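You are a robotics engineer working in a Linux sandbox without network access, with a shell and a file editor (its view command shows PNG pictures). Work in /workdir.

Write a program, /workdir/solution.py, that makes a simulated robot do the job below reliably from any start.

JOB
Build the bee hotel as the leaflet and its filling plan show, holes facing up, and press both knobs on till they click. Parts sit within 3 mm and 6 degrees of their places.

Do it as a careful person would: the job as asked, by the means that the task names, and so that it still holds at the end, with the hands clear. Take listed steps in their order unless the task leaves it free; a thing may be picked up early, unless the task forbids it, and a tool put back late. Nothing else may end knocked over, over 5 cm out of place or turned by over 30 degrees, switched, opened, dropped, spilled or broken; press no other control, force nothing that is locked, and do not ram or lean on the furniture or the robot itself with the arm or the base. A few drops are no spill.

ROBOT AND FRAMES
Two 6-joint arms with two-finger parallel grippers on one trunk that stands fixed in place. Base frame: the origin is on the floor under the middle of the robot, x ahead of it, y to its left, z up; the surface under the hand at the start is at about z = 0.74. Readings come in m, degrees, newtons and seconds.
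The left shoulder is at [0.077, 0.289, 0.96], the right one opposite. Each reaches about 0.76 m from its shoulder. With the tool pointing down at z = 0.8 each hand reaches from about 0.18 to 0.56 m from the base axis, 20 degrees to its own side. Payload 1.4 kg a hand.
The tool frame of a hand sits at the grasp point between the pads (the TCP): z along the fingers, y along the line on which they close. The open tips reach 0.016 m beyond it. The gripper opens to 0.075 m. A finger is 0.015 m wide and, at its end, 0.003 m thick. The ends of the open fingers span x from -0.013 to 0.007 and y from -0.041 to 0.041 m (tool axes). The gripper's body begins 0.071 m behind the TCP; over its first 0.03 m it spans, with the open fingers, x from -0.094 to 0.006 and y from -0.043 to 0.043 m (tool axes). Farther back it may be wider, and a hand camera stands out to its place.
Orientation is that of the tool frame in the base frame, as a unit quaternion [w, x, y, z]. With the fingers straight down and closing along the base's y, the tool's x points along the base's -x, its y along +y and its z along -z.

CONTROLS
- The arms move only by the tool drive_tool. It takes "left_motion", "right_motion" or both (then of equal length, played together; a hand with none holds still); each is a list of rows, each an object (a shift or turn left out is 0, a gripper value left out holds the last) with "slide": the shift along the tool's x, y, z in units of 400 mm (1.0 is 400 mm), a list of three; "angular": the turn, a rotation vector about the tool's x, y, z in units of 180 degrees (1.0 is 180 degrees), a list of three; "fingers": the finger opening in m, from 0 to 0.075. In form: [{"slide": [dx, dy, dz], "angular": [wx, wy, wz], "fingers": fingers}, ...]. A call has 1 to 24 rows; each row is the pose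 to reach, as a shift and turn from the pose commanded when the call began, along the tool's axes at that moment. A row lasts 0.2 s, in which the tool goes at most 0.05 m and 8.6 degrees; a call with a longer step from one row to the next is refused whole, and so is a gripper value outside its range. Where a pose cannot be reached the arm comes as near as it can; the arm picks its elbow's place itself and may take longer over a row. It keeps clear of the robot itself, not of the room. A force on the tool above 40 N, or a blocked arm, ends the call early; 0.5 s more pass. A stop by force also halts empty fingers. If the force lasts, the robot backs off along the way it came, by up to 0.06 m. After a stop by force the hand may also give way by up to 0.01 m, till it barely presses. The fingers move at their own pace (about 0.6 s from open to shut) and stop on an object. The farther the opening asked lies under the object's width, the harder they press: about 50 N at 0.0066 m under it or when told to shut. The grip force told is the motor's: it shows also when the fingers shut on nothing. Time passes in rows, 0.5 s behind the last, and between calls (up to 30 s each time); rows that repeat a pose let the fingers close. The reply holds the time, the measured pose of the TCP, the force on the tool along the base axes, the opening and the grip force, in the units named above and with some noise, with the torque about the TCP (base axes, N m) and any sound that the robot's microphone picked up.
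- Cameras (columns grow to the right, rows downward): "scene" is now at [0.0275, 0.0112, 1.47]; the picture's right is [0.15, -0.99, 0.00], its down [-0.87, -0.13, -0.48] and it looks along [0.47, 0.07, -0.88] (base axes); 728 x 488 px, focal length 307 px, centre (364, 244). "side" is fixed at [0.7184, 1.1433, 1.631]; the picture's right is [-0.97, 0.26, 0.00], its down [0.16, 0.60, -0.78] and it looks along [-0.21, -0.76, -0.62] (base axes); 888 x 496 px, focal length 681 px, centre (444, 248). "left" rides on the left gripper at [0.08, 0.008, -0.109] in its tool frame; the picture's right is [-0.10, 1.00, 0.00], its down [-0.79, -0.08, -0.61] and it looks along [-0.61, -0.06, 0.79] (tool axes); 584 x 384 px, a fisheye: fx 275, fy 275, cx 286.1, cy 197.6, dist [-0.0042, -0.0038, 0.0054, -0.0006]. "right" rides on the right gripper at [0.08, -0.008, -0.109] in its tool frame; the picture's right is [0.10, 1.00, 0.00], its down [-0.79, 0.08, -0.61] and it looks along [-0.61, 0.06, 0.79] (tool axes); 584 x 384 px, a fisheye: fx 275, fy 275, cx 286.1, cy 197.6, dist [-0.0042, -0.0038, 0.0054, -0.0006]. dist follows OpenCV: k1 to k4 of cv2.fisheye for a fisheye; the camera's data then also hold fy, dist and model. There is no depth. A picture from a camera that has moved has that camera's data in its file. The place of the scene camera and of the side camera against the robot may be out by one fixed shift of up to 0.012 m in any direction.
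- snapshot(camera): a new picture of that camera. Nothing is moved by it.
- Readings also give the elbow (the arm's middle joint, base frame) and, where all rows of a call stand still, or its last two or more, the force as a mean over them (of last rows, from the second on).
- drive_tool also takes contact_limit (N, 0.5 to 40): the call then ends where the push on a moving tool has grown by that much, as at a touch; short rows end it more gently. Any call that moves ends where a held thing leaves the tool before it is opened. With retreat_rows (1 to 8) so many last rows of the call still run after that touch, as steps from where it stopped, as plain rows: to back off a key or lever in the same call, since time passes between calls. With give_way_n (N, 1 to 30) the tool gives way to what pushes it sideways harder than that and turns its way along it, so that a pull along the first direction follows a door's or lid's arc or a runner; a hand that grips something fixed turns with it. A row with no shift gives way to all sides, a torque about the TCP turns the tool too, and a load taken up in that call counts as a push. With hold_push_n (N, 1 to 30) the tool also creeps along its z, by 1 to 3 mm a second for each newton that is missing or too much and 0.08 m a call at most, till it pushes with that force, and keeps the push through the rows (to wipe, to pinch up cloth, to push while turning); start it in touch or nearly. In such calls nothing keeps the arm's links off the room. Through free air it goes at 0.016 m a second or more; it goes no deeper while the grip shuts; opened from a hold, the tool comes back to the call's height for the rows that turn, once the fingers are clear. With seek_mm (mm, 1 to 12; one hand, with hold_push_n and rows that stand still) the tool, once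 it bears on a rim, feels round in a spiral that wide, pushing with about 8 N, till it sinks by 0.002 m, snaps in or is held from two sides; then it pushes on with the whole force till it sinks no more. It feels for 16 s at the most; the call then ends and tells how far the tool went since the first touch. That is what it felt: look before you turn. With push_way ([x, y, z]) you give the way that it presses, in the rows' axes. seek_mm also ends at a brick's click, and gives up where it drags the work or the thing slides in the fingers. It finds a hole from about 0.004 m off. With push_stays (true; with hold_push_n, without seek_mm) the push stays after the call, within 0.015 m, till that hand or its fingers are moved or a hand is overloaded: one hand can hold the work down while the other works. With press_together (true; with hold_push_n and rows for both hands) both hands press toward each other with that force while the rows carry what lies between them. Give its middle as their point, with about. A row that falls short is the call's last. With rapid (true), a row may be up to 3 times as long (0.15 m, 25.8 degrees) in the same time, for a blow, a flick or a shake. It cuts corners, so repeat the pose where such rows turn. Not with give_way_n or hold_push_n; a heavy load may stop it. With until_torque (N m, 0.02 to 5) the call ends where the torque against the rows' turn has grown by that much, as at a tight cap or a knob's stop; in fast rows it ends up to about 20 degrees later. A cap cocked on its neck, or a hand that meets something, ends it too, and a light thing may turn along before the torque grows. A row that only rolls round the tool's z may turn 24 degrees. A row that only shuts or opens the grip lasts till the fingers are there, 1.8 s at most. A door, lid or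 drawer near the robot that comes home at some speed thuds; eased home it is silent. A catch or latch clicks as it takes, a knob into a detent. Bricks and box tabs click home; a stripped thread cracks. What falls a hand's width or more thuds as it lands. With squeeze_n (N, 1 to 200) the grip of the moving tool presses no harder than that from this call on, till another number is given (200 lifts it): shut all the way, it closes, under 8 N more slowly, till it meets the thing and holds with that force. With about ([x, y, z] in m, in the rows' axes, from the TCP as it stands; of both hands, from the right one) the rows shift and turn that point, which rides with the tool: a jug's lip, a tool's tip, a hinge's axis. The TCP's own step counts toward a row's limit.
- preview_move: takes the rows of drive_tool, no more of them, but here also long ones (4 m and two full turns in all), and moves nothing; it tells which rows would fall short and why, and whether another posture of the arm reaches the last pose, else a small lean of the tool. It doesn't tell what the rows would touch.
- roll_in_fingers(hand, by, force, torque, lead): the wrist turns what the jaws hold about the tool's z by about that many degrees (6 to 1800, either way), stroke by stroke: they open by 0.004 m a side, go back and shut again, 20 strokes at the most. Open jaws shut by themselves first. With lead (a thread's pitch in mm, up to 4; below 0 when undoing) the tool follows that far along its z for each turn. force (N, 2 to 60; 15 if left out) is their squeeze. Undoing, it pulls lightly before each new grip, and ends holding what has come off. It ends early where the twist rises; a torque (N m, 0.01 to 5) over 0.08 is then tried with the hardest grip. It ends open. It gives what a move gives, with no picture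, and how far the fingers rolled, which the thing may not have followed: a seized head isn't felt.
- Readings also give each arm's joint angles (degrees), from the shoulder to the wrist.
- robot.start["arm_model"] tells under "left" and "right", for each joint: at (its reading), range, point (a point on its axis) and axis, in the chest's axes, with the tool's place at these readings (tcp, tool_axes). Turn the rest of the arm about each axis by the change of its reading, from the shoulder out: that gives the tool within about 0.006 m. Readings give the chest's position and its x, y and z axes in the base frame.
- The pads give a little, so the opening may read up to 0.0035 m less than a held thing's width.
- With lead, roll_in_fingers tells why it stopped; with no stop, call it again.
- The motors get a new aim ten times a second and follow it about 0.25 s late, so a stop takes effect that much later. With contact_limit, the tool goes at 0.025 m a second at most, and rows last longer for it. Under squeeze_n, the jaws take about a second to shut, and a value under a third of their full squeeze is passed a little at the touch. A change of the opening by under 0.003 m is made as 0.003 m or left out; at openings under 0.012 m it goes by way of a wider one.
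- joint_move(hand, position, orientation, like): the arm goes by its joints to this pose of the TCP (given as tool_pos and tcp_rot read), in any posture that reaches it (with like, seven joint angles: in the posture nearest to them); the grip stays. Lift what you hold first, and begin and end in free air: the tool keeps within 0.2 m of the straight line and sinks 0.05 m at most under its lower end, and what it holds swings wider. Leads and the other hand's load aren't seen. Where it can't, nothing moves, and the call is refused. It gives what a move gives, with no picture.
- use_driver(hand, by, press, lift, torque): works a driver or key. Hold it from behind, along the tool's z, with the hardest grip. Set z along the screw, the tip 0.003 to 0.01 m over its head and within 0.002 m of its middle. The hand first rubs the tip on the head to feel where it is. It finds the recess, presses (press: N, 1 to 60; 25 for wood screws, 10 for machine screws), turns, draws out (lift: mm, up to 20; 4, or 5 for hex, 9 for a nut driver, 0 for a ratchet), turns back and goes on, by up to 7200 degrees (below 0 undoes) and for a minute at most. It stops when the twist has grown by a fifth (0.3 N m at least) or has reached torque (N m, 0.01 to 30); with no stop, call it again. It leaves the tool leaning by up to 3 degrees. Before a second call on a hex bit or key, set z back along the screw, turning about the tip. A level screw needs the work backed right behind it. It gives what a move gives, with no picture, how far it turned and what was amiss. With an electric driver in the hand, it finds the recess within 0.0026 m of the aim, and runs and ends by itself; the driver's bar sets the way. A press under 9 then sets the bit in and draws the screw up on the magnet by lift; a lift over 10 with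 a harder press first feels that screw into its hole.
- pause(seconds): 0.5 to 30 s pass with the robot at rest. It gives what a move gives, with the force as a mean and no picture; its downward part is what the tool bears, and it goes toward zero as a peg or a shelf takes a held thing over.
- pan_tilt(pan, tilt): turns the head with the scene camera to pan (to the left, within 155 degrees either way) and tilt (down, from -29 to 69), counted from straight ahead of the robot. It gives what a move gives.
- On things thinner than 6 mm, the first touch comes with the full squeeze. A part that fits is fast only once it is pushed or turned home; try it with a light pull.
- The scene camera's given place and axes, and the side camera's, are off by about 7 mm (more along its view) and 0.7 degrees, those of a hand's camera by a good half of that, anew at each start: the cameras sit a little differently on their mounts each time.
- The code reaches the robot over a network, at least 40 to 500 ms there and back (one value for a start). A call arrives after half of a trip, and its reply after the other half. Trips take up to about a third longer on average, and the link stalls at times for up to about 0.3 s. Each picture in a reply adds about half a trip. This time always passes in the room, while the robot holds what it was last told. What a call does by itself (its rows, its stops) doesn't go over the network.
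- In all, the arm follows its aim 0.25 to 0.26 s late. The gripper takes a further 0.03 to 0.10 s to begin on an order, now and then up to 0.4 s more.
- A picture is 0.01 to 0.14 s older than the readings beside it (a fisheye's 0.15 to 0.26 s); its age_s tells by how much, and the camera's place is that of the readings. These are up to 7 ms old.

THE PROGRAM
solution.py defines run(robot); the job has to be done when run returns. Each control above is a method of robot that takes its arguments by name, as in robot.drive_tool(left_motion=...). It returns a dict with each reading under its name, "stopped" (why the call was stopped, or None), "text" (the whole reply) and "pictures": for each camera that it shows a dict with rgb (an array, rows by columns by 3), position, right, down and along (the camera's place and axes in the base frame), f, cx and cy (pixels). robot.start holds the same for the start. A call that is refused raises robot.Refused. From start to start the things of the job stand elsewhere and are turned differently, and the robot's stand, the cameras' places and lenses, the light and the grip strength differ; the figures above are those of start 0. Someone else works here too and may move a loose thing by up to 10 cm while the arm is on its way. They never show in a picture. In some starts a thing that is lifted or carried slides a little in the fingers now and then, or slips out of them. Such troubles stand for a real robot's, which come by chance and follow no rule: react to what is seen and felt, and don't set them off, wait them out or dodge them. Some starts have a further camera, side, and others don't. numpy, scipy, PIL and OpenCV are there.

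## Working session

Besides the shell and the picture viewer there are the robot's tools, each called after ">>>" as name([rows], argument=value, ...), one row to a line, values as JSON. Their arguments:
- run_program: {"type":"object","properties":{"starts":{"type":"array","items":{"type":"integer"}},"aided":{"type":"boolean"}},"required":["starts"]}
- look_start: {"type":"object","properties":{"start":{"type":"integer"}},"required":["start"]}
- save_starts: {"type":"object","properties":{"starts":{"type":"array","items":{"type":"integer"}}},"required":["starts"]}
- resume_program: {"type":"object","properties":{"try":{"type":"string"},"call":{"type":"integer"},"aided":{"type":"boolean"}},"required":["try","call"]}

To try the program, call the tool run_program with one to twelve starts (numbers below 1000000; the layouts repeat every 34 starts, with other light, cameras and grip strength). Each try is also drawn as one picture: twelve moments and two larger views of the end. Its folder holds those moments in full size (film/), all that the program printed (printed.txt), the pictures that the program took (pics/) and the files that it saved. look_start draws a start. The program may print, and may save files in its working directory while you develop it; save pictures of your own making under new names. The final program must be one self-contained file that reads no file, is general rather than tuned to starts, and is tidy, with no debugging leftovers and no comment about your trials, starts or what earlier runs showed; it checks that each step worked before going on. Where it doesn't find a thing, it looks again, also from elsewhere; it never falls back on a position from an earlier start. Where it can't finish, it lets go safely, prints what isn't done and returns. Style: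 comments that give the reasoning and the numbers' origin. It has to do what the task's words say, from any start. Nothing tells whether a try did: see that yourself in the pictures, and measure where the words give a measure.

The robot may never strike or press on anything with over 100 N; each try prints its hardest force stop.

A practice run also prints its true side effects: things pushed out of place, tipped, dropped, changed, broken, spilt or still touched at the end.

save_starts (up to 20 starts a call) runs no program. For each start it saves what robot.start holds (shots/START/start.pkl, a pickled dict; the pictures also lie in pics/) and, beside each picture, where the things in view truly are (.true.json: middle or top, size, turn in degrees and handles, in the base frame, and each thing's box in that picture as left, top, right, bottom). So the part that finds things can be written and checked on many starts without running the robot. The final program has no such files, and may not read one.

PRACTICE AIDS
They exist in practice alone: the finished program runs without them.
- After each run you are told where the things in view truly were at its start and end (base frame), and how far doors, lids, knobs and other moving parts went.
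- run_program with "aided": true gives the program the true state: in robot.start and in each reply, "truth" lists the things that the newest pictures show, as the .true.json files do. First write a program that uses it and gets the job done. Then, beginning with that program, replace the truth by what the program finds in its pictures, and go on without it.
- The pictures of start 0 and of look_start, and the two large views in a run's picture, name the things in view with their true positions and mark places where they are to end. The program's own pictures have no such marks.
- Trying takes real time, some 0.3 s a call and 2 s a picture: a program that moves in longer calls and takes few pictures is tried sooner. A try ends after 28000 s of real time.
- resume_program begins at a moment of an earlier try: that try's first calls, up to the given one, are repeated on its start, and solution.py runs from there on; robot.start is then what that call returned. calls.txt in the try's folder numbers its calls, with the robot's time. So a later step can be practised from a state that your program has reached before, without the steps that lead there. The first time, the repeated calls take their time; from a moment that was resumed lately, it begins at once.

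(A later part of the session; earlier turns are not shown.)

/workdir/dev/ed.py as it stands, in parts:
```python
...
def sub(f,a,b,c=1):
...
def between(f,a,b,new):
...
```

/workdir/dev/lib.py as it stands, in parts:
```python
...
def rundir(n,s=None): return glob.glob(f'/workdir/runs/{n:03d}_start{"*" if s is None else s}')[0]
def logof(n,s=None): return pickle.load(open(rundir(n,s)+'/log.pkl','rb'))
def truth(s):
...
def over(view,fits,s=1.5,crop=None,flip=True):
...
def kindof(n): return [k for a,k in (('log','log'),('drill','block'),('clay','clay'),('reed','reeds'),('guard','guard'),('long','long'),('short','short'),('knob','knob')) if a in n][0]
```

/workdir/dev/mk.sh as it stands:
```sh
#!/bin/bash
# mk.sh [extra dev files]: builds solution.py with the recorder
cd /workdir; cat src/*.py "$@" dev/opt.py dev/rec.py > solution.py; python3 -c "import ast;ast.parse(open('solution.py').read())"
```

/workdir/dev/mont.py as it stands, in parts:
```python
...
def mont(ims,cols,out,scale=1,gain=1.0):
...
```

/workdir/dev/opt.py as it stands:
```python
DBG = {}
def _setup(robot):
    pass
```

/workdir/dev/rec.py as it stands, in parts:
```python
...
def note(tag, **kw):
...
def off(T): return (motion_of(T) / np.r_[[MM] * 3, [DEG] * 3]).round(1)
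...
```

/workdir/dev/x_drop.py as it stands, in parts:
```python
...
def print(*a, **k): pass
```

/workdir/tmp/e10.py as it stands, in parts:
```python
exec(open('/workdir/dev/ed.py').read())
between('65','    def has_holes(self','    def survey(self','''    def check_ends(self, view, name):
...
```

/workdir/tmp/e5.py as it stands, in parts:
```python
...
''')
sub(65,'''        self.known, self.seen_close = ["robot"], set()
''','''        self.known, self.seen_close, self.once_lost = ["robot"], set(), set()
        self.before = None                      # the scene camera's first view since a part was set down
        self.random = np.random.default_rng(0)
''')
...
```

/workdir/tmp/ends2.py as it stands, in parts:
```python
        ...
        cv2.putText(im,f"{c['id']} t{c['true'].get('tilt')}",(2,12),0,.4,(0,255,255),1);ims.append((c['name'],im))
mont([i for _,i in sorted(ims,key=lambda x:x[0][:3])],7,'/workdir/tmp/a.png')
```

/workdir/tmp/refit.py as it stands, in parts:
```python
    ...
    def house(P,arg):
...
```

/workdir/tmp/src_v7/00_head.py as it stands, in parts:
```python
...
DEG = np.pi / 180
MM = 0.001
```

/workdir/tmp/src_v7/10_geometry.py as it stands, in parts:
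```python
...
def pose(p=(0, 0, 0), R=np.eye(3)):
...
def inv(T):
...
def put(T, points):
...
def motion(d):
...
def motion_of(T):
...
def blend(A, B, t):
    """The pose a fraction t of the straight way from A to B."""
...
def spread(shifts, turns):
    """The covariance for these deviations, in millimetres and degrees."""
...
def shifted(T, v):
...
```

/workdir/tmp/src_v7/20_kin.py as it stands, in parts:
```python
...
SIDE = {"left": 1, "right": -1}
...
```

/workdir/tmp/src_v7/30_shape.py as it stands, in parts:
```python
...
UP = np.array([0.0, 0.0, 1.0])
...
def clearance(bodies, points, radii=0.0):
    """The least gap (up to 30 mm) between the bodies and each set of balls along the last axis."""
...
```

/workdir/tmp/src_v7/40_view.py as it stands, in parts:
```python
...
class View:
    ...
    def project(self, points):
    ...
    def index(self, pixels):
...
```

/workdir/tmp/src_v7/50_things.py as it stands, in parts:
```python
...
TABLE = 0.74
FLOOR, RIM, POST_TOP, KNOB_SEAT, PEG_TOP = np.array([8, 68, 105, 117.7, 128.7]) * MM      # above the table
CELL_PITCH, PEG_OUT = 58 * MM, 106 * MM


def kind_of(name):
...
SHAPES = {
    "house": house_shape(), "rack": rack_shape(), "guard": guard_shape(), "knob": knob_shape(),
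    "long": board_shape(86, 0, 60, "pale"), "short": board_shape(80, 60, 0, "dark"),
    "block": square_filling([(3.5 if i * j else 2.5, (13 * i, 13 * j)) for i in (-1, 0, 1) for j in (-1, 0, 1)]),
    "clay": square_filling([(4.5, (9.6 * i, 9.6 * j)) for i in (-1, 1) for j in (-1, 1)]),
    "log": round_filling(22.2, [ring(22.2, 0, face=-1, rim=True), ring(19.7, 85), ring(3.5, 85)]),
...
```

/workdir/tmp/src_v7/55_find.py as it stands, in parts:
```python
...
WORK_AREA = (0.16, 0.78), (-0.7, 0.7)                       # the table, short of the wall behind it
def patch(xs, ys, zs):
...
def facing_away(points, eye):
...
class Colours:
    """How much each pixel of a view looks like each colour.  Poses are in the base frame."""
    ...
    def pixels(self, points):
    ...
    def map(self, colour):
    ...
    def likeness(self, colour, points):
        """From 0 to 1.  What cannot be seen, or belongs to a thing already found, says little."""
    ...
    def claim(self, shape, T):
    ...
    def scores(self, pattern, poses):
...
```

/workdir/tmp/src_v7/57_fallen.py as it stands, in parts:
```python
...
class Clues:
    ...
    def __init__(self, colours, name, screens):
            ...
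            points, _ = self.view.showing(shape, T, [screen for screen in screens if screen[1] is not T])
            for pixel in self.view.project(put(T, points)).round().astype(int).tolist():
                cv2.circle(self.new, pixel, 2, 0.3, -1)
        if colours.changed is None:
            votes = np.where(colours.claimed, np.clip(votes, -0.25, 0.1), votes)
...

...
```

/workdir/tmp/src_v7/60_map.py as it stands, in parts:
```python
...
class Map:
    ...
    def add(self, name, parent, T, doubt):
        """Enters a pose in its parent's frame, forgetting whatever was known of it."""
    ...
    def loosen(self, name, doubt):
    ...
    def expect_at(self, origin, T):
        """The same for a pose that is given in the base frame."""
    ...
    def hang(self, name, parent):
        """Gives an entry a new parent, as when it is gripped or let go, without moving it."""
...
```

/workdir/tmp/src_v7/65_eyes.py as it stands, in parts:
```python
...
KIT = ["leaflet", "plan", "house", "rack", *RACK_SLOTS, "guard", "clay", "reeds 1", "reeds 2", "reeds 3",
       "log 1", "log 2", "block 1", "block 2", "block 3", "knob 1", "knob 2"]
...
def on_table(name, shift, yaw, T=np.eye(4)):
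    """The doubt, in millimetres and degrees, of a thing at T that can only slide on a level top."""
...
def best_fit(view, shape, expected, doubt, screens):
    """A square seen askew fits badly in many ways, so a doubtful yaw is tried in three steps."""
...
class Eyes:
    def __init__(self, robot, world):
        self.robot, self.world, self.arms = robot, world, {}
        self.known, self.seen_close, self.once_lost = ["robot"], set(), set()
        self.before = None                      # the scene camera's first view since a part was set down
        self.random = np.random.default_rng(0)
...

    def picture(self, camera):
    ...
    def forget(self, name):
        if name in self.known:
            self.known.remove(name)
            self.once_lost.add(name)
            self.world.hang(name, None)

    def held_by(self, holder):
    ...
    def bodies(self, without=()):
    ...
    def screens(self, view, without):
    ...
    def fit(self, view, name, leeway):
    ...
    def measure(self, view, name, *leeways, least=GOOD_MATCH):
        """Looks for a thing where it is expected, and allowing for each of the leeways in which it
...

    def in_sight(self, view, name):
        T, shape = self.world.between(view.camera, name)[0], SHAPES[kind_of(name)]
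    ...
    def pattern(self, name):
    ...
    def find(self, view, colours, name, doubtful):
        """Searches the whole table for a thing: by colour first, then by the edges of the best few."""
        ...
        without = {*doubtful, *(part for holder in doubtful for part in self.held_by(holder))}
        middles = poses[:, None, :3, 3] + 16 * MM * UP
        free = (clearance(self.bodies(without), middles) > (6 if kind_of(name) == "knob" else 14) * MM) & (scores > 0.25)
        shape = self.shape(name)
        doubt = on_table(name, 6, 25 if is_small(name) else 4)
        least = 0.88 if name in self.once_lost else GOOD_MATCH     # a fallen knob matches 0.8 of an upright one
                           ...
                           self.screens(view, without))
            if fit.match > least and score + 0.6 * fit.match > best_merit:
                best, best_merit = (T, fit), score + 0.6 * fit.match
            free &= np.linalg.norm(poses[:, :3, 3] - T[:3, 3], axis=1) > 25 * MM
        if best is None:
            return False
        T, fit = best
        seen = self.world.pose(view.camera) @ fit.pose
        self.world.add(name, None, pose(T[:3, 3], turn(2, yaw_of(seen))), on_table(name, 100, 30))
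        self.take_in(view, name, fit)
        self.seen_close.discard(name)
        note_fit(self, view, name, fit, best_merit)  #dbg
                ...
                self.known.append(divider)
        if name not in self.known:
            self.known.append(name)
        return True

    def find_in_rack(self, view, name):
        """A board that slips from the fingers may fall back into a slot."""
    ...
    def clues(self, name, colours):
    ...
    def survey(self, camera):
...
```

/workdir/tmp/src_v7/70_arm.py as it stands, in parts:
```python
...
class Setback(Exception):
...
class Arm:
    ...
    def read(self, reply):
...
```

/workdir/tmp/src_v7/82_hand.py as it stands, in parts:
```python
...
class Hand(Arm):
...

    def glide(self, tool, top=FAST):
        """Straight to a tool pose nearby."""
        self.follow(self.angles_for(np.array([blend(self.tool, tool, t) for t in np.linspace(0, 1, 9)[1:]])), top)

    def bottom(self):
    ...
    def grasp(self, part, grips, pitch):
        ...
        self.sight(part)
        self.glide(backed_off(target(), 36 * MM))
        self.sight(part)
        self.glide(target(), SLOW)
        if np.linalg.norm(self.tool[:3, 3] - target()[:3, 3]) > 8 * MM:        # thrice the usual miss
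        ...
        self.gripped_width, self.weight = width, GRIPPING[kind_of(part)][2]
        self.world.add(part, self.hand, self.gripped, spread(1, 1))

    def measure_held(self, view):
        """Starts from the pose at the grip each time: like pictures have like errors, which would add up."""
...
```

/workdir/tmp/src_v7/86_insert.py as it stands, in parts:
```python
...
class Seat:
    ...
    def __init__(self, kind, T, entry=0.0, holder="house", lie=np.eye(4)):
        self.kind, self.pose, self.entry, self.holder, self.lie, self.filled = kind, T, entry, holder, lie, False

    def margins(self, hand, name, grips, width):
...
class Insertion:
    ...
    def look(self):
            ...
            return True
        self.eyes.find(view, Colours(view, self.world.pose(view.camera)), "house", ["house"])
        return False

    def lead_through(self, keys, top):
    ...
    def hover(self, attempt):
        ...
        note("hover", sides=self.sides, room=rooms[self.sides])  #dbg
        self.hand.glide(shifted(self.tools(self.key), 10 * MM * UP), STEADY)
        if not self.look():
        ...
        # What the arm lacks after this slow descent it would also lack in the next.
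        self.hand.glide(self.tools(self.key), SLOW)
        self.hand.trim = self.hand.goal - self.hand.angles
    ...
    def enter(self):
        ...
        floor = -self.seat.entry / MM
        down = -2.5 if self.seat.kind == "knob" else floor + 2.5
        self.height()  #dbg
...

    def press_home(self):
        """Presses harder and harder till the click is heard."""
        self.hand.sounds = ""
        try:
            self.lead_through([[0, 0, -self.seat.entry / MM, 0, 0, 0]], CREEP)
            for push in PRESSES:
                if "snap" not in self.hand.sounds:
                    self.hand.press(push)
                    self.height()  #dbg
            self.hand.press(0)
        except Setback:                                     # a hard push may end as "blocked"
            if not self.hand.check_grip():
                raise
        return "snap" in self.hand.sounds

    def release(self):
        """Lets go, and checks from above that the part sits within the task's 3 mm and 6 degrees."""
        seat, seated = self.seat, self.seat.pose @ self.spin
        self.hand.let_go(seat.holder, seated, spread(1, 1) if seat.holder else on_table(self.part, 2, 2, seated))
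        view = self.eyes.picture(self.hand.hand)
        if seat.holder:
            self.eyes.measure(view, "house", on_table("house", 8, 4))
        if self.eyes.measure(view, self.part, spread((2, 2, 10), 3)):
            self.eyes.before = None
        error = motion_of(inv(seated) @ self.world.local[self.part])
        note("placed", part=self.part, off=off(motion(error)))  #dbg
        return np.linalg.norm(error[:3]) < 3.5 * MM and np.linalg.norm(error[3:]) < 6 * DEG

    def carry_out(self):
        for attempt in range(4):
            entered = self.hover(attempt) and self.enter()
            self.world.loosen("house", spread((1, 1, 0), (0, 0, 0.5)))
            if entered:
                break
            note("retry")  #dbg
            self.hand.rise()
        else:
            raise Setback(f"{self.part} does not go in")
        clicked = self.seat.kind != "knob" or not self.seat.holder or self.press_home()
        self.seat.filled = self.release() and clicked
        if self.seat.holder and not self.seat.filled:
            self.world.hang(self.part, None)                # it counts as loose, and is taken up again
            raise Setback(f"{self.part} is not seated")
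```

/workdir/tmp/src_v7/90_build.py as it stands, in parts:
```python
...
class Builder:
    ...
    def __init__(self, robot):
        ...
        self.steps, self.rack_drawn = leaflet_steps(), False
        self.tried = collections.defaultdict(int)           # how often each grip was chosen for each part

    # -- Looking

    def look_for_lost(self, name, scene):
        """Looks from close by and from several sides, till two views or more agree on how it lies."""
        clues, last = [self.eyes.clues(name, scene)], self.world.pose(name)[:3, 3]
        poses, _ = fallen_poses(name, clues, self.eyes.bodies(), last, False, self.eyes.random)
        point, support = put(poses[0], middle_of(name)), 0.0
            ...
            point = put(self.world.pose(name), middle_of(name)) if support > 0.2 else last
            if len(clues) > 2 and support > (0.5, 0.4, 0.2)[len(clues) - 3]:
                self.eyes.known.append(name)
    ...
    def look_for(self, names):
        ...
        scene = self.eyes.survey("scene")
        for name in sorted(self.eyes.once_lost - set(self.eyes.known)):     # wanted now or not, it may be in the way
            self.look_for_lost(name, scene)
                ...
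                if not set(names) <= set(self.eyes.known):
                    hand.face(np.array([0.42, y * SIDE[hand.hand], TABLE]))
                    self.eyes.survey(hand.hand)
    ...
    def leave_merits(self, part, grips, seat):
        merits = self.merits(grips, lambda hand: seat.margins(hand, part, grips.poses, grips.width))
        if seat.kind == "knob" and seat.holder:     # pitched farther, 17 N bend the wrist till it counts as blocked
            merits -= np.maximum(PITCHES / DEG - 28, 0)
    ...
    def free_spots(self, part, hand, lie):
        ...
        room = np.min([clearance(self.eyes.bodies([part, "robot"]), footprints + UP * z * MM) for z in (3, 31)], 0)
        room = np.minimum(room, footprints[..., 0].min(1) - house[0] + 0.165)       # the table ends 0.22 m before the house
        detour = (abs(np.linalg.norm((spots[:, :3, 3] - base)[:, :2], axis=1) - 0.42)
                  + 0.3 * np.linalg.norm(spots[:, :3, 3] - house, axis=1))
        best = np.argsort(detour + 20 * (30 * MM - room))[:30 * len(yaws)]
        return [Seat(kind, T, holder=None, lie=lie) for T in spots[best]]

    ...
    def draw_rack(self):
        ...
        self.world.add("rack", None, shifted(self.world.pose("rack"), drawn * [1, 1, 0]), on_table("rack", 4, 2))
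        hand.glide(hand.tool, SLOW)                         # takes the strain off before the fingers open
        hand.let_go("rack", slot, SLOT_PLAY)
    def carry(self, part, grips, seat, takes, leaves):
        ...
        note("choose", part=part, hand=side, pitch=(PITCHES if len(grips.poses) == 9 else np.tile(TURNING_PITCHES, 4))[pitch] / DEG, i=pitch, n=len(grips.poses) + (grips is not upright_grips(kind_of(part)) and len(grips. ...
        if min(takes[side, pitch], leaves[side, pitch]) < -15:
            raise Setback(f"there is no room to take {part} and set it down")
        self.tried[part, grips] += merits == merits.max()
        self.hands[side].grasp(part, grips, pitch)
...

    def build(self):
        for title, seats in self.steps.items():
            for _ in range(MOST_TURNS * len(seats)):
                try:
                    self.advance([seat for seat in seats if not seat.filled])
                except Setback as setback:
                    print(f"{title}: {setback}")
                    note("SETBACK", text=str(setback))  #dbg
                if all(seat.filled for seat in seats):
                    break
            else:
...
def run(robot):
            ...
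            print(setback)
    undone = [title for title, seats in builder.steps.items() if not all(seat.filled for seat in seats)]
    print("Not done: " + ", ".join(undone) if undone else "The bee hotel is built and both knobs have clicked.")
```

```bash
cd /workdir && cat dev/ed.py && cat > tmp/e11.py <<'E'
exec(open('/workdir/dev/ed.py').read())
# 1: a fitted pose may not overlap a known thing
sub('65','''        middles = poses[:, None, :3, 3] + 16 * MM * UP
        free = (clearance(self.bodies(without), middles) > (6 if kind_of(name) == "knob" else 14) * MM) & (scores > 0.25)
        shape = self.shape(name)
''','''
        def has_room(T):                        # else it is a thing already found, seen over again
            room = clearance(self.bodies(without), T[..., None, :3, 3] + 16 * MM * UP)
            return room > (6 if kind_of(name) == "knob" else 14) * MM

        free, shape = has_room(poses) & (scores > 0.25), self.shape(name)
''')
sub('65','''            if fit.match > least and score + 0.6 * fit.match > best_merit:
                best, best_merit = (T, fit), score + 0.6 * fit.match
''','''            seen = self.world.pose(view.camera) @ fit.pose
            if fit.match > least and score + 0.6 * fit.match > best_merit and has_room(seen):
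                best, best_merit = (T, fit, seen), score + 0.6 * fit.match
''')
sub('65','''        T, fit = best
        seen = self.world.pose(view.camera) @ fit.pose
''','''        T, fit, seen = best
''')
sub('65','''    def find_in_rack(self''','''    def find_house(self, camera):
        view = self.picture(camera)
        return self.find(view, Colours(view, self.world.pose(view.camera)), "house", ["house"])

    def find_in_rack(self''')
sub('86','''        self.eyes.find(view, Colours(view, self.world.pose(view.camera)), "house", ["house"])
        return False
''','''        if not self.eyes.find_house("scene"):
            self.eyes.find_house(self.hand.hand)
        return False
''')
# printed pictures
sub('57','''            for pixel in self.view.project(put(T, points)).round().astype(int).tolist():
                cv2.circle(self.new, pixel, 2, 0.3, -1)
''','''            pixels = self.view.project(put(T, points)).round().astype(np.int32)
            for pixel in pixels.tolist():
                cv2.circle(self.new, pixel, 2, 0.3, -1)
            if shape.solids[0].stuff == "card" and len(pixels):     # it is printed with pictures of the parts
                cv2.fillConvexPoly(self.new, cv2.convexHull(pixels), 0.3)
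''')
# glide through several poses
sub('82','''    def glide(self, tool, top=FAST):
        """Straight to a tool pose nearby."""
        self.follow(self.angles_for(np.array([blend(self.tool, tool, t) for t in np.linspace(0, 1, 9)[1:]])), top)
''','''    def glide(self, top, *tools):
        """In straight lines through tool poses nearby."""
        way = [blend(A, B, t) for A, B in zip((self.tool, *tools), tools) for t in np.linspace(0, 1, 9)[1:]]
        self.follow(self.angles_for(np.array(way)), top)
''')
sub('82','self.glide(backed_off(target(), 36 * MM))','self.glide(FAST, backed_off(target(), 36 * MM))')
sub('82','self.glide(target(), SLOW)','self.glide(SLOW, target())')
sub('90','hand.glide(hand.tool, SLOW)','hand.glide(SLOW, hand.tool)')
sub('86','self.hand.glide(shifted(self.tools(self.key), 10 * MM * UP), STEADY)','self.hand.glide(STEADY, shifted(self.tools(self.key), 10 * MM * UP))')
sub('86','self.hand.glide(self.tools(self.key), SLOW)','self.hand.glide(SLOW, shifted(self.tools(self.key), 7 * MM * UP), self.tools(self.key))')
# seats
sub('86','''        self.kind, self.pose, self.entry, self.holder, self.lie, self.filled = kind, T, entry, holder, lie, False
''','''        self.kind, self.pose, self.entry, self.holder, self.lie = kind, T, entry, holder, lie
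        self.snaps = kind == "knob" and holder is not None

    def is_filled(self, eyes):
        """Only a part that is seated hangs on the house in the map; seats lie 58 mm apart or more."""
        return any(np.linalg.norm(eyes.world.local[part][:3, 3] - self.pose[:3, 3]) < 20 * MM
                   for part in eyes.held_by("house") if kind_of(part) == self.kind)
''')
between('86','    def press_home(self):','''@@END''' if False else '    def release(self):','''    def press_home(self):
        """Presses harder and harder till the click is heard."""
        self.hand.sounds = ""
        try:
            self.lead_through([[0, 0, -self.seat.entry / MM, 0, 0, 0]], CREEP)
            for push in PRESSES:
                if "snap" not in self.hand.sounds:
                    self.hand.press(push)
                    self.height()  #dbg
            self.hand.press(0)
        except Setback:                                     # a hard push may end as "blocked"
            if "snap" not in self.hand.sounds and not self.hand.check_grip():
                raise
        if "snap" not in self.hand.sounds:
            self.hand.let_go(None, self.place() @ self.spin, spread((1, 1, 4), 2))
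            raise Setback(f"{self.part} does not click")

''')
s=open('/workdir/src/86_insert.py').read()
s=s[:s.index('    def release(self):')]+'''    def release(self):
        """Lets go, and checks from above that the part sits within the task's 3 mm and 6 degrees."""
        seat, seated = self.seat, self.seat.pose @ self.spin
        self.hand.let_go(seat.holder, seated, spread(1, 1) if seat.holder else on_table(self.part, 2, 2, seated))
        view = self.eyes.picture(self.hand.hand)
        if seat.holder:
            self.eyes.measure(view, "house", on_table("house", 8, 4))
        if self.eyes.measure(view, self.part, spread((2, 2, 10), 3)):
            self.eyes.before = None
        error = motion_of(inv(seated) @ self.world.local[self.part])
        note("placed", part=self.part, off=off(motion(error)))  #dbg
        off_seat = np.linalg.norm(error[:3]) > 3.5 * MM or np.linalg.norm(error[3:]) > 6 * DEG
        # A click is surer than a picture, and a pull on a knob that is fast would lift the house.
        if seat.holder and off_seat and not seat.snaps:
            self.world.hang(self.part, None)                # it counts as loose, and is taken up again
            raise Setback(f"{self.part} is not seated")

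    def carry_out(self):
        for attempt in range(4):
            entered = self.hover(attempt) and self.enter()
            self.world.loosen("house", spread((1, 1, 0), (0, 0, 0.5)))
            if entered:
                break
            note("retry")  #dbg
            self.hand.rise()
        else:
            raise Setback(f"{self.part} does not go in")
        if self.seat.snaps:
            self.press_home()
        self.release()


'''
open('/workdir/src/86_insert.py','w').write(s)
sub('86','down = -2.5 if self.seat.kind == "knob" else floor + 2.5','down = -2.5 if self.seat.snaps else floor + 2.5')
sub('90','''        if seat.kind == "knob" and seat.holder:     # pitched''','''        if seat.snaps:                          # pitched''')
sub('90','''        if min(takes[side, pitch], leaves[side, pitch]) < -15:
''','''        if min(takes[side, pitch], leaves[side, pitch]) < -15:
            self.eyes.forget(part)              # a closer look may show more room
''')
sub('90','''        best = np.argsort(detour + 20 * (30 * MM - room))[:30 * len(yaws)]
''','''        detour += self.eyes.random.uniform(0, 0.05, len(spots))     # so that a second try takes another spot
        best = np.argsort(detour + 20 * (30 * MM - room))[:30 * len(yaws)]
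''')
sub('90','''    def build(self):
        for title, seats in self.steps.items():
            for _ in range(MOST_TURNS * len(seats)):
                try:
                    self.advance([seat for seat in seats if not seat.filled])
''','''    def open_seats(self, title):
        return [seat for seat in self.steps[title] if not seat.is_filled(self.eyes)]

    def build(self):
        for title, seats in self.steps.items():
            for _ in range(MOST_TURNS * len(seats)):
                try:
                    self.advance(self.open_seats(title))
''')
sub('90','''                if all(seat.filled for seat in seats):
''','''                if not self.open_seats(title):
''')
sub('90','''[title for title, seats in builder.steps.items() if not all(seat.filled for seat in seats)]''','''[title for title in builder.steps if builder.open_seats(title)]''')
E
python3 tmp/e11.py && grep -n "filled\|glide(" src/*.py
```

```text
import os
os.chdir('/workdir')
def sub(f,a,b,c=1):
    f=[x for x in os.listdir('src') if x.startswith(str(f))][0];f='src/'+f
    s=open(f).read(); assert a in s,(f,a); open(f,'w').write(s.replace(a,b,c))
def between(f,a,b,new):
    f=[x for x in os.listdir('src') if x.startswith(str(f))][0];f='src/'+f
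    s=open(f).read(); i=s.index(a); j=s.index(b,i) if b else len(s); open(f,'w').write(s[:i]+new+s[j:])
src/82_hand.py:35:    def glide(self, top, *tools):
src/82_hand.py:135:        self.glide(FAST, backed_off(target(), 36 * MM))
src/82_hand.py:137:        self.glide(SLOW, target())
src/86_insert.py:36:    def is_filled(self, eyes):
src/86_insert.py:114:        self.hand.glide(STEADY, shifted(self.tools(self.key), 10 * MM * UP))
src/86_insert.py:118:        self.hand.glide(SLOW, shifted(self.tools(self.key), 7 * MM * UP), self.tools(self.key))
src/90_build.py:159:        hand.glide(SLOW, hand.tool)                         # takes the strain off before the fingers open
src/90_build.py:250:        return [seat for seat in self.steps[title] if not seat.is_filled(self.eyes)]
```

```bash
cd /workdir && export OMP_NUM_THREADS=1 && cat > tmp/k14.py <<'E'
import pickle,glob,numpy as np,collections
M=collections.defaultdict(list)
for n in (19,20,21,23,24):
  for d in glob.glob(f'/workdir/runs/{n:03d}_start*'):
    try:L=pickle.load(open(d+'/log.pkl','rb'))
    except Exception: continue
    cur='start'
    for e in L:
        if e['name']!='note': continue
        k,t=e['kw'],e['tag_']
        if t=='choose': cur=k['part'].split()[0]
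        if t=='fit' and k['name']=='house' and 'scene' not in k['_cam']: M[cur].append((k['match'],n,d.split('start')[1],k['pic']))
for k,v in M.items():
    v.sort();print(k,len(v),np.percentile([x[0] for x in v],[2,10,50]).round(2),[x for x in v if x[0]<.62][-7:])
E
python3 tmp/k14.py
```

```text
start 112 [0.86 0.88 0.93] []
long 301 [0.85 0.89 0.94] []
short 285 [0.76 0.8  0.85] []
clay 138 [0.73 0.77 0.84] []
block 387 [0.72 0.78 0.85] []
log 259 [0.71 0.76 0.8 ] []
reeds 345 [0.7  0.73 0.79] []
guard 116 [0.63 0.66 0.72] []
knob 278 [0.39 0.72 0.77] [(0.07, 24, '138', 103), (0.08, 24, '138', 128), (0.09, 24, '138', 126), (0.09, 24, '138', 127), (0.15, 24, '138', 104), (0.6, 24, '138', 157), (0.61, 24, '138', 158)]
```

```bash
cd /workdir && export OMP_NUM_THREADS=1 && cat > tmp/e12.py <<'E'
exec(open('/workdir/dev/ed.py').read())
sub('65','''    def in_sight(self''','''    def measure_house(self, view):
        """Under its parts and the guard's mesh a true fit falls to 0.6; a false one stays near 0.1."""
        return self.measure(view, "house", on_table("house", 8, 4), least=0.45)

    def in_sight(self''')
sub('86','self.eyes.measure(view, "house", on_table("house", 8, 4))','self.eyes.measure_house(view)',2)
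E
python3 tmp/e12.py; cat > tmp/k15.py <<'E'
exec(open('/workdir/dev/lib.py').read())
cv2.setNumThreads(1)
def note(*a,**k): pass
def note_state(*a): pass
FM={}
def note_fit(eyes,view,name,fit,lw): FM[name]=fit.match
class Rob:
    def __init__(s,n,st):
        L=logof(n,st);s.start=L[0]['rep'];rd=None
        for e in L:
            if 'rep' in e and 'left_width' in e['rep']: rd=e['rep']
            if e['name']=='snapshot': p=e['rep']['pictures']['scene'];break
        F=sorted((f for f in glob.glob(rundir(n,st)+'/pics/*.png') if not os.path.basename(f).startswith('000')),key=lambda f:int(os.path.basename(f).split('_')[0]))
        s.p=dict(p,rgb=cv2.imread(F[0])[...,::-1].copy());s.start=rd
    def snapshot(s,camera): return {'pictures':{camera:s.p}}
def one(a):
    n,st=a;FM.clear();b=Builder(Rob(n,st));b.eyes.survey('scene');T=truth(st%34);out=[]
    for name in KIT:
        if name not in b.eyes.known: out.append('MISS '+name);continue
        if kind_of(name) in ('leaflet','plan','house','rack'): 
            if FM[name]<0.7: out.append(f'{name} {FM[name]:.2f}')
            continue
        p=b.world.pose(name)[:2,3];d=min(np.linalg.norm(p-t['centre'][:2]) for t in T if kindof(t['name'])==kind_of(name))/MM
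        if d>28 or FM.get(name,1)<0.75: out.append(f'{name} d={d:.0f} m={FM.get(name,1):.2f}')
    return f'{n}/{st}: '+', '.join(out) if out else ''
if __name__=='__main__':
    import multiprocessing as mp
    A={int(d.split('start')[1]):n for n in eval(sys.argv[1]) for d in glob.glob(f'/workdir/runs/{n:03d}_start*') if os.path.exists(d+'/log.pkl')}
    with mp.Pool(2) as p: R=p.map(one,[(n,s) for s,n in A.items()],1)
    print(len(R));print('\n'.join(r for r in R if r))
E
time python3 tmp/k15.py "(17,18,19,20,21,23,24)"
```

```text
48
18/50: MISS plan, MISS house, MISS rack, long 1 d=10 m=0.72, short 1 d=9 m=0.74, short 2 d=249 m=0.96, guard d=87 m=0.60
17/80: plan 0.56, MISS house, MISS rack, long 1 d=237 m=0.65, short 1 d=22 m=0.74, short 2 d=307 m=0.62, guard d=20 m=0.63, reeds 1 d=29 m=0.86, reeds 3 d=43 m=0.58, log 2 d=30 m=0.84, block 2 d=28 m=0.91, block 3 d=402 m=0.61
18/54: MISS house, MISS rack, block 1 d=2 m=0.73
18/46: plan 0.59, MISS house, MISS rack, long 2 d=323 m=0.59, short 1 d=316 m=0.58, block 3 d=143 m=0.56
18/59: MISS house, MISS rack, long 1 d=283 m=0.60, long 2 d=412 m=0.70, knob 2 d=10 m=0.67
18/77: plan 0.56, MISS house, MISS rack, long 1 d=352 m=0.63, short 2 d=44 m=0.92
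21/104: MISS house, MISS rack, guard d=67 m=0.58
19/107: plan 0.56, house 0.58, MISS rack, long 2 d=216 m=0.91
21/91: MISS plan, MISS house, MISS rack, short 1 d=8 m=0.75
19/102: MISS plan, MISS house, MISS rack, long 1 d=266 m=0.65, short 1 d=190 m=0.58, short 2 d=57 m=0.78, reeds 1 d=35 m=0.68, reeds 3 d=30 m=0.75, block 3 d=33 m=0.83
19/106: MISS plan, MISS house, MISS rack, block 1 d=22 m=0.70
19/103: MISS house, MISS rack
19/93: MISS house, MISS rack, long 2 d=235 m=0.57, log 2 d=9 m=0.62
19/111: MISS house, MISS rack, long 1 d=301 m=0.72, guard d=30 m=0.60, log 2 d=15 m=0.68
21/105: plan 0.62, MISS house, rack 0.55, long 1 d=319 m=1.00, long 2 d=323 m=1.00, short 1 d=274 m=1.00, short 2 d=280 m=1.00
21/115: MISS house, MISS rack, long 1 d=272 m=0.58, long 2 d=231 m=0.94
21/108: house 0.57, MISS rack
21/95: MISS plan, MISS house, MISS rack, long 1 d=335 m=0.61, long 2 d=270 m=0.63
23/5: leaflet 0.56, MISS plan, MISS house, MISS rack, long 1 d=256 m=0.76, long 2 d=19 m=0.64, short 1 d=24 m=0.56, short 2 d=20 m=0.71, guard d=46 m=0.68, clay d=47 m=0.56, reeds 1 d=39 m=0.66, reeds 2 d=48 m=0.57, reeds 3 d=43 m=0.72, log 1 d=166 m=0.65, log 2 d=458 m=0.55, block 1 d=60 m=0.61, block 2 d=44 m=0.61, block 3 d=45 m=0.66, knob 1 d=43 m=0.65, MISS knob 2
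23/4: plan 0.56, house 0.59, MISS rack, long 1 d=39 m=0.83, long 2 d=39 m=0.78, short 1 d=42 m=0.84, short 2 d=42 m=0.88, guard d=40 m=0.89, clay d=41 m=0.84, reeds 1 d=40 m=0.92, reeds 2 d=46 m=0.88, reeds 3 d=40 m=0.87, log 1 d=45 m=0.96, log 2 d=37 m=0.76, block 1 d=44 m=0.83, block 2 d=43 m=0.89, block 3 d=45 m=0.88, knob 1 d=44 m=1.00, knob 2 d=47 m=1.00
23/3: plan 0.56, MISS house, log 2 d=9 m=0.74
23/7: MISS plan, MISS house, MISS rack, guard d=27 m=0.64
23/1: MISS plan, MISS house, MISS rack
23/2: MISS plan, MISS house, MISS rack, long 1 d=337 m=0.79, long 2 d=30 m=0.61, guard d=11 m=0.71, log 2 d=316 m=0.78
23/0: plan 0.58, MISS house, MISS rack, reeds 3 d=16 m=0.69
23/6: MISS house, MISS rack
21/122: MISS plan, MISS house, MISS rack
21/123: MISS house, MISS rack, long 2 d=309 m=0.61
21/125: MISS house, MISS rack, long 1 d=351 m=0.64, long 2 d=306 m=0.58
21/120: MISS house, MISS rack, guard d=34 m=0.61
21/124: MISS plan, MISS house, MISS rack, long 1 d=305 m=0.62, long 2 d=244 m=0.80, short 1 d=8 m=0.70, short 2 d=6 m=0.59, clay d=18 m=0.73, reeds 1 d=5 m=0.72, reeds 3 d=9 m=0.68, log 2 d=3 m=0.62
21/121: plan 0.58, MISS house, rack 0.56, long 1 d=330 m=1.00, long 2 d=337 m=1.00, short 1 d=316 m=1.00, short 2 d=323 m=1.00
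23/9: MISS house, MISS rack, long 1 d=360 m=0.59, long 2 d=298 m=0.64, clay d=14 m=0.75, log 1 d=11 m=0.72, log 2 d=15 m=0.66
23/8: guard d=19 m=0.69
23/11: MISS plan, MISS house, MISS rack, long 1 d=438 m=0.64, long 2 d=399 m=0.62, knob 2 d=4 m=0.72
23/10: MISS plan, MISS house, MISS rack, long 2 d=295 m=0.61, guard d=26 m=0.69
24/159: MISS plan, MISS house, MISS rack, short 1 d=22 m=0.74, reeds 2 d=29 m=0.83
24/149: plan 0.59, MISS house, MISS rack, long 1 d=248 m=0.59, long 2 d=332 m=0.57
24/127: MISS house, MISS rack, long 2 d=388 m=0.68
24/139: MISS plan, house 0.64, MISS rack, long 2 d=54 m=0.66, reeds 1 d=11 m=0.74, reeds 3 d=11 m=0.74, log 1 d=4 m=0.72, log 2 d=9 m=0.73, knob 2 d=9 m=0.67
24/131: MISS house, rack 0.63
24/130: MISS plan, house 0.59, MISS rack, long 1 d=358 m=0.56, long 2 d=314 m=0.59, reeds 1 d=31 m=0.88, reeds 2 d=30 m=0.85, log 2 d=27 m=0.66
24/138: plan 0.56, MISS house, MISS rack, long 2 d=319 m=0.60
24/146: MISS house, MISS rack, guard d=26 m=0.71
24/126: MISS house, MISS rack, long 1 d=304 m=0.57, guard d=16 m=0.74
24/128: MISS plan, MISS house, MISS rack, long 1 d=296 m=0.67, short 1 d=60 m=0.72, reeds 3 d=29 m=0.76, log 2 d=18 m=0.74
24/142: MISS house, MISS rack, long 1 d=331 m=0.58, long 2 d=262 m=0.57, MISS reeds 3
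24/129: plan 0.64, MISS house, MISS rack, long 1 d=283 m=0.58, long 2 d=236 m=0.72, short 1 d=19 m=0.62, short 2 d=19 m=0.70, guard d=29 m=0.57, reeds 3 d=21 m=0.71, log 2 d=650 m=0.57
real	8m17.747s
user	15m46.800s
sys	0m13.230s
```

```bash
cd /workdir && export OMP_NUM_THREADS=1 && cat > tmp/e13.py <<'E'
exec(open('/workdir/dev/ed.py').read())
sub('65','''            room = clearance(self.bodies(without), T[..., None, :3, 3] + 16 * MM * UP)
''','''            room = clearance(self.bodies(without), T[..., None, :3, 3] * [1, 1, 0] + (TABLE + 16 * MM) * UP)
''')
E
python3 tmp/e13.py; time timeout 570 python3 tmp/k15.py "(18,19,21,23,24)"
```

```text
47
18/54: block 1 d=7 m=0.74
19/102: plan 0.69, reeds 1 d=19 m=0.73
19/106: block 1 d=17 m=0.72
19/93: log 2 d=5 m=0.67
21/105: knob 2 d=11 m=0.72
21/120: reeds 3 d=19 m=0.73
23/0: reeds 3 d=7 m=0.72
23/11: knob 2 d=5 m=0.72
23/3: reeds 3 d=6 m=0.74, log 2 d=6 m=0.73
23/5: log 2 d=483 m=0.75
24/139: log 2 d=1 m=0.73
24/138: reeds 1 d=29 m=0.87, block 2 d=28 m=0.93, block 3 d=29 m=0.92
24/142: MISS reeds 3
24/129: log 2 d=10 m=0.60
real	1m48.915s
user	3m22.638s
sys	0m7.341s
```

```bash
cd /workdir && export OMP_NUM_THREADS=1 && cat > tmp/k16.py <<'E'
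exec(open('/workdir/tmp/k15.py').read().split("def one(a)")[0])
ims=[]
for n,st,name in ((24,142,'reeds 3'),(23,5,'log 2')):
    FS={}
    def note_fit(eyes,view,nm,fit,lw): FS[nm]=fit;FS['v']=view
    b=Builder(Rob(n,st));c=b.eyes.survey('scene');v=FS.pop('v')
    ims.append(over(v,[f for k,f in FS.items() if kind_of(k)==kind_of(name)],1.3))
    for t in truth(st%34):
        if kindof(t['name'])==kind_of(name):
            P=facing_away(patch(np.arange(-20,21,4),np.arange(-20,21,4),[0])+[*t['centre'][:2],TABLE],c.camera[:3,3])
            c.claimed[:]=0
            for o in b.eyes.known:
                if kind_of(o)!=kind_of(name) and o!='robot': c.claim(SHAPES[kind_of(o)],b.world.pose(o))
            sc=c.scores(b.eyes.pattern(name),P);T=P[sc.argmax()]
            ex,cd=b.world.expect_at(v.camera,T);f=best_fit(v,b.eyes.shape(name),ex,on_table(name,6,25),b.eyes.screens(v,[k for k in KIT if kind_of(k)==kind_of(name)]))
            print(st,t['centre'],sc.max().round(2),[c.likeness(col,put(T,pts)).mean().round(2) for col,w,pts in b.eyes.pattern(name)],f.match,f.samples)
    print({k:b.world.pose(k)[:2,3].round(2) for k in b.eyes.known if kind_of(k)==kind_of(name)})
mont(ims,2,'/workdir/tmp/a.png')
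E
python3 tmp/k16.py
```

```text
142 [0.456, -0.427, 0.782] 0.72 [np.float64(0.56), np.float64(0.6), np.float64(0.06), np.float64(0.8)] 0.9536423841059603 151
142 [0.388, -0.424, 0.782] 0.71 [np.float64(0.57), np.float64(0.57), np.float64(0.07), np.float64(0.8)] 0.9139072847682119 151
142 [0.202, 0.041, 0.782] 0.22 [np.float64(0.25), np.float64(0.06), np.float64(0.0), np.float64(0.36)] 0.8876404494382022 89
{'reeds 1': array([ 0.39, -0.42]), 'reeds 2': array([ 0.46, -0.42])}
5 [0.62, -0.243, 0.783] 0.44 [np.float64(0.3), np.float64(0.46), np.float64(0.05), np.float64(0.37)] 0.801980198019802 101
5 [0.631, 0.568, 0.783] 0.92 [np.float64(0.98), np.float64(0.48), np.float64(0.0), np.float64(0.95)] 0.8514851485148515 101
{'log 1': array([0.62, 0.57]), 'log 2': array([ 0.18, -0.44])}
```

View /workdir/tmp/a.png

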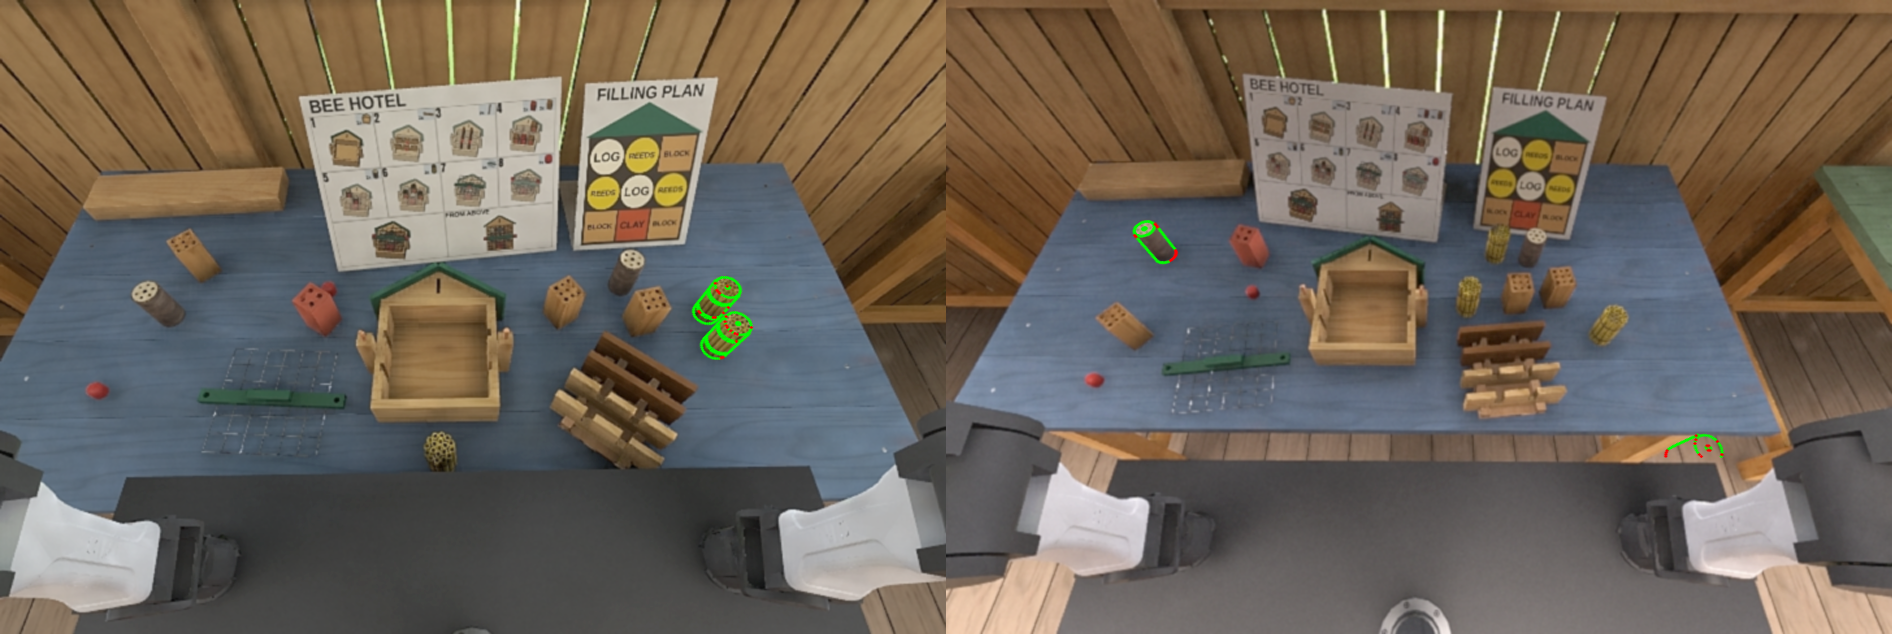

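```bash
cd /workdir && export OMP_NUM_THREADS=1 && cat > tmp/e14.py <<'E'
exec(open('/workdir/dev/ed.py').read())
sub('65','''        self.known, self.seen_close, self.once_lost = ["robot"], set(), set()
''','''        self.known, self.seen_close = ["robot"], set()
        self.once_lost = {}                     # parts that went missing, and where each was last for sure
        self.front = WORK_AREA[0][0]            # x of the table's near edge
''')
sub('65','''            self.known.remove(name)
            self.once_lost.add(name)
            self.world.hang(name, None)
''','''            if name in self.seen_close or name not in self.once_lost:
                self.once_lost[name] = self.world.pose(name)[:3, 3]
            self.known.remove(name)
            self.seen_close.discard(name)
            self.world.hang(name, None)
''')
sub('65','''            return room > (6 if kind_of(name) == "knob" else 14) * MM
''','''            return (room > (6 if kind_of(name) == "knob" else 14) * MM) & (T[..., 0, 3] > self.front)
''')
sub('65','''        def has_room(T):                        # else it is a thing already found, seen over again
''','''        def has_room(T):                        # else it is off the table, or a known thing seen over again
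''')
sub('65','''        if name not in self.known:
            self.known.append(name)
        return True
''','''        if name == "house" and name not in self.known:
            self.front = T[0, 3] - HOUSE_TO_FRONT
        if name not in self.known:
            self.known.append(name)
        return True
''')
sub('50','''CELL_PITCH, PEG_OUT = 58 * MM, 106 * MM
''','''CELL_PITCH, PEG_OUT = 58 * MM, 106 * MM
HOUSE_TO_FRONT = 0.22                           # from the house's middle to the table's near edge
''')
sub('90','''        room = np.minimum(room, footprints[..., 0].min(1) - house[0] + 0.165)       # the table ends 0.22 m before the house
''','''        room = np.minimum(room, footprints[..., 0].min(1) - self.eyes.front - 55 * MM)
''')
sub('90','''        clues, last = [self.eyes.clues(name, scene)], self.world.pose(name)[:3, 3]
''','''        clues, last = [self.eyes.clues(name, scene)], self.eyes.once_lost[name]
        self.searches[name] += 1
        enough = 0.5, 0.4, 0.4 if self.searches[name] % 2 else 0.2      # every other search settles for less
''')
sub('90','support > (0.5, 0.4, 0.2)[len(clues) - 3]','support > enough[len(clues) - 3]')
sub('90','''how often each grip was chosen for each part
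''','''how often each grip was chosen for each part
        self.searches = collections.Counter()
''')
sub('90','sorted(self.eyes.once_lost - set(self.eyes.known))','sorted(set(self.eyes.once_lost) - set(self.eyes.known))')
sub('82','''        self.world.add(part, self.hand, self.gripped, spread(1, 1))
''','''        self.world.add(part, self.hand, self.gripped, spread(1, 1))
        self.eyes.seen_close.add(part)
''')
E
python3 tmp/e14.py; grep -n once_lost src/*.py | cut -c1-160; time timeout 570 python3 tmp/k15.py "(23,24)"; dev/mk.sh
```

```text
src/65_eyes.py:44:        self.once_lost = {}                     # parts that went missing, and where each was last for sure
src/65_eyes.py:62:            if name in self.seen_close or name not in self.once_lost:
src/65_eyes.py:63:                self.once_lost[name] = self.world.pose(name)[:3, 3]
src/65_eyes.py:168:        least = 0.88 if name in self.once_lost else GOOD_MATCH     # a fallen knob matches 0.8 of an upright one
src/65_eyes.py:274:            if camera == "scene" and name in self.once_lost and name not in self.known:
src/82_hand.py:109:        view, fell = self.eyes.picture(self.hand), part in self.eyes.once_lost
src/90_build.py:42:        clues, last = [self.eyes.clues(name, scene)], self.eyes.once_lost[name]
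src/90_build.py:65:        for name in sorted(set(self.eyes.once_lost) - set(self.eyes.known)):     # wanted now or not, it may be in the way
src/90_build.py:102:                 or [part for part in parts if part in self.eyes.once_lost] or parts)
src/90_build.py:217:        if direct < ENOUGH_MERIT and part in self.eyes.once_lost:
24
23/0: reeds 3 d=7 m=0.72
23/11: knob 2 d=5 m=0.72
23/3: reeds 3 d=6 m=0.74, log 2 d=6 m=0.73
24/139: log 2 d=1 m=0.73
24/138: reeds 1 d=29 m=0.87, block 2 d=28 m=0.93, block 3 d=29 m=0.92
24/142: MISS reeds 3
24/129: log 2 d=10 m=0.60
real	1m4.190s
user	1m57.633s
sys	0m4.590s
```

```bash
cd /workdir && cat > tmp/e15.py <<'E'
exec(open('/workdir/dev/ed.py').read())
sub('90','hand.face(np.array([0.42, y * SIDE[hand.hand], TABLE]))','hand.face(np.array([self.eyes.random.uniform(0.33, 0.5), y * SIDE[hand.hand], TABLE]))')
E
python3 tmp/e15.py; dev/mk.sh; cp -r src tmp/src_v8
```

```text
(no output)
```

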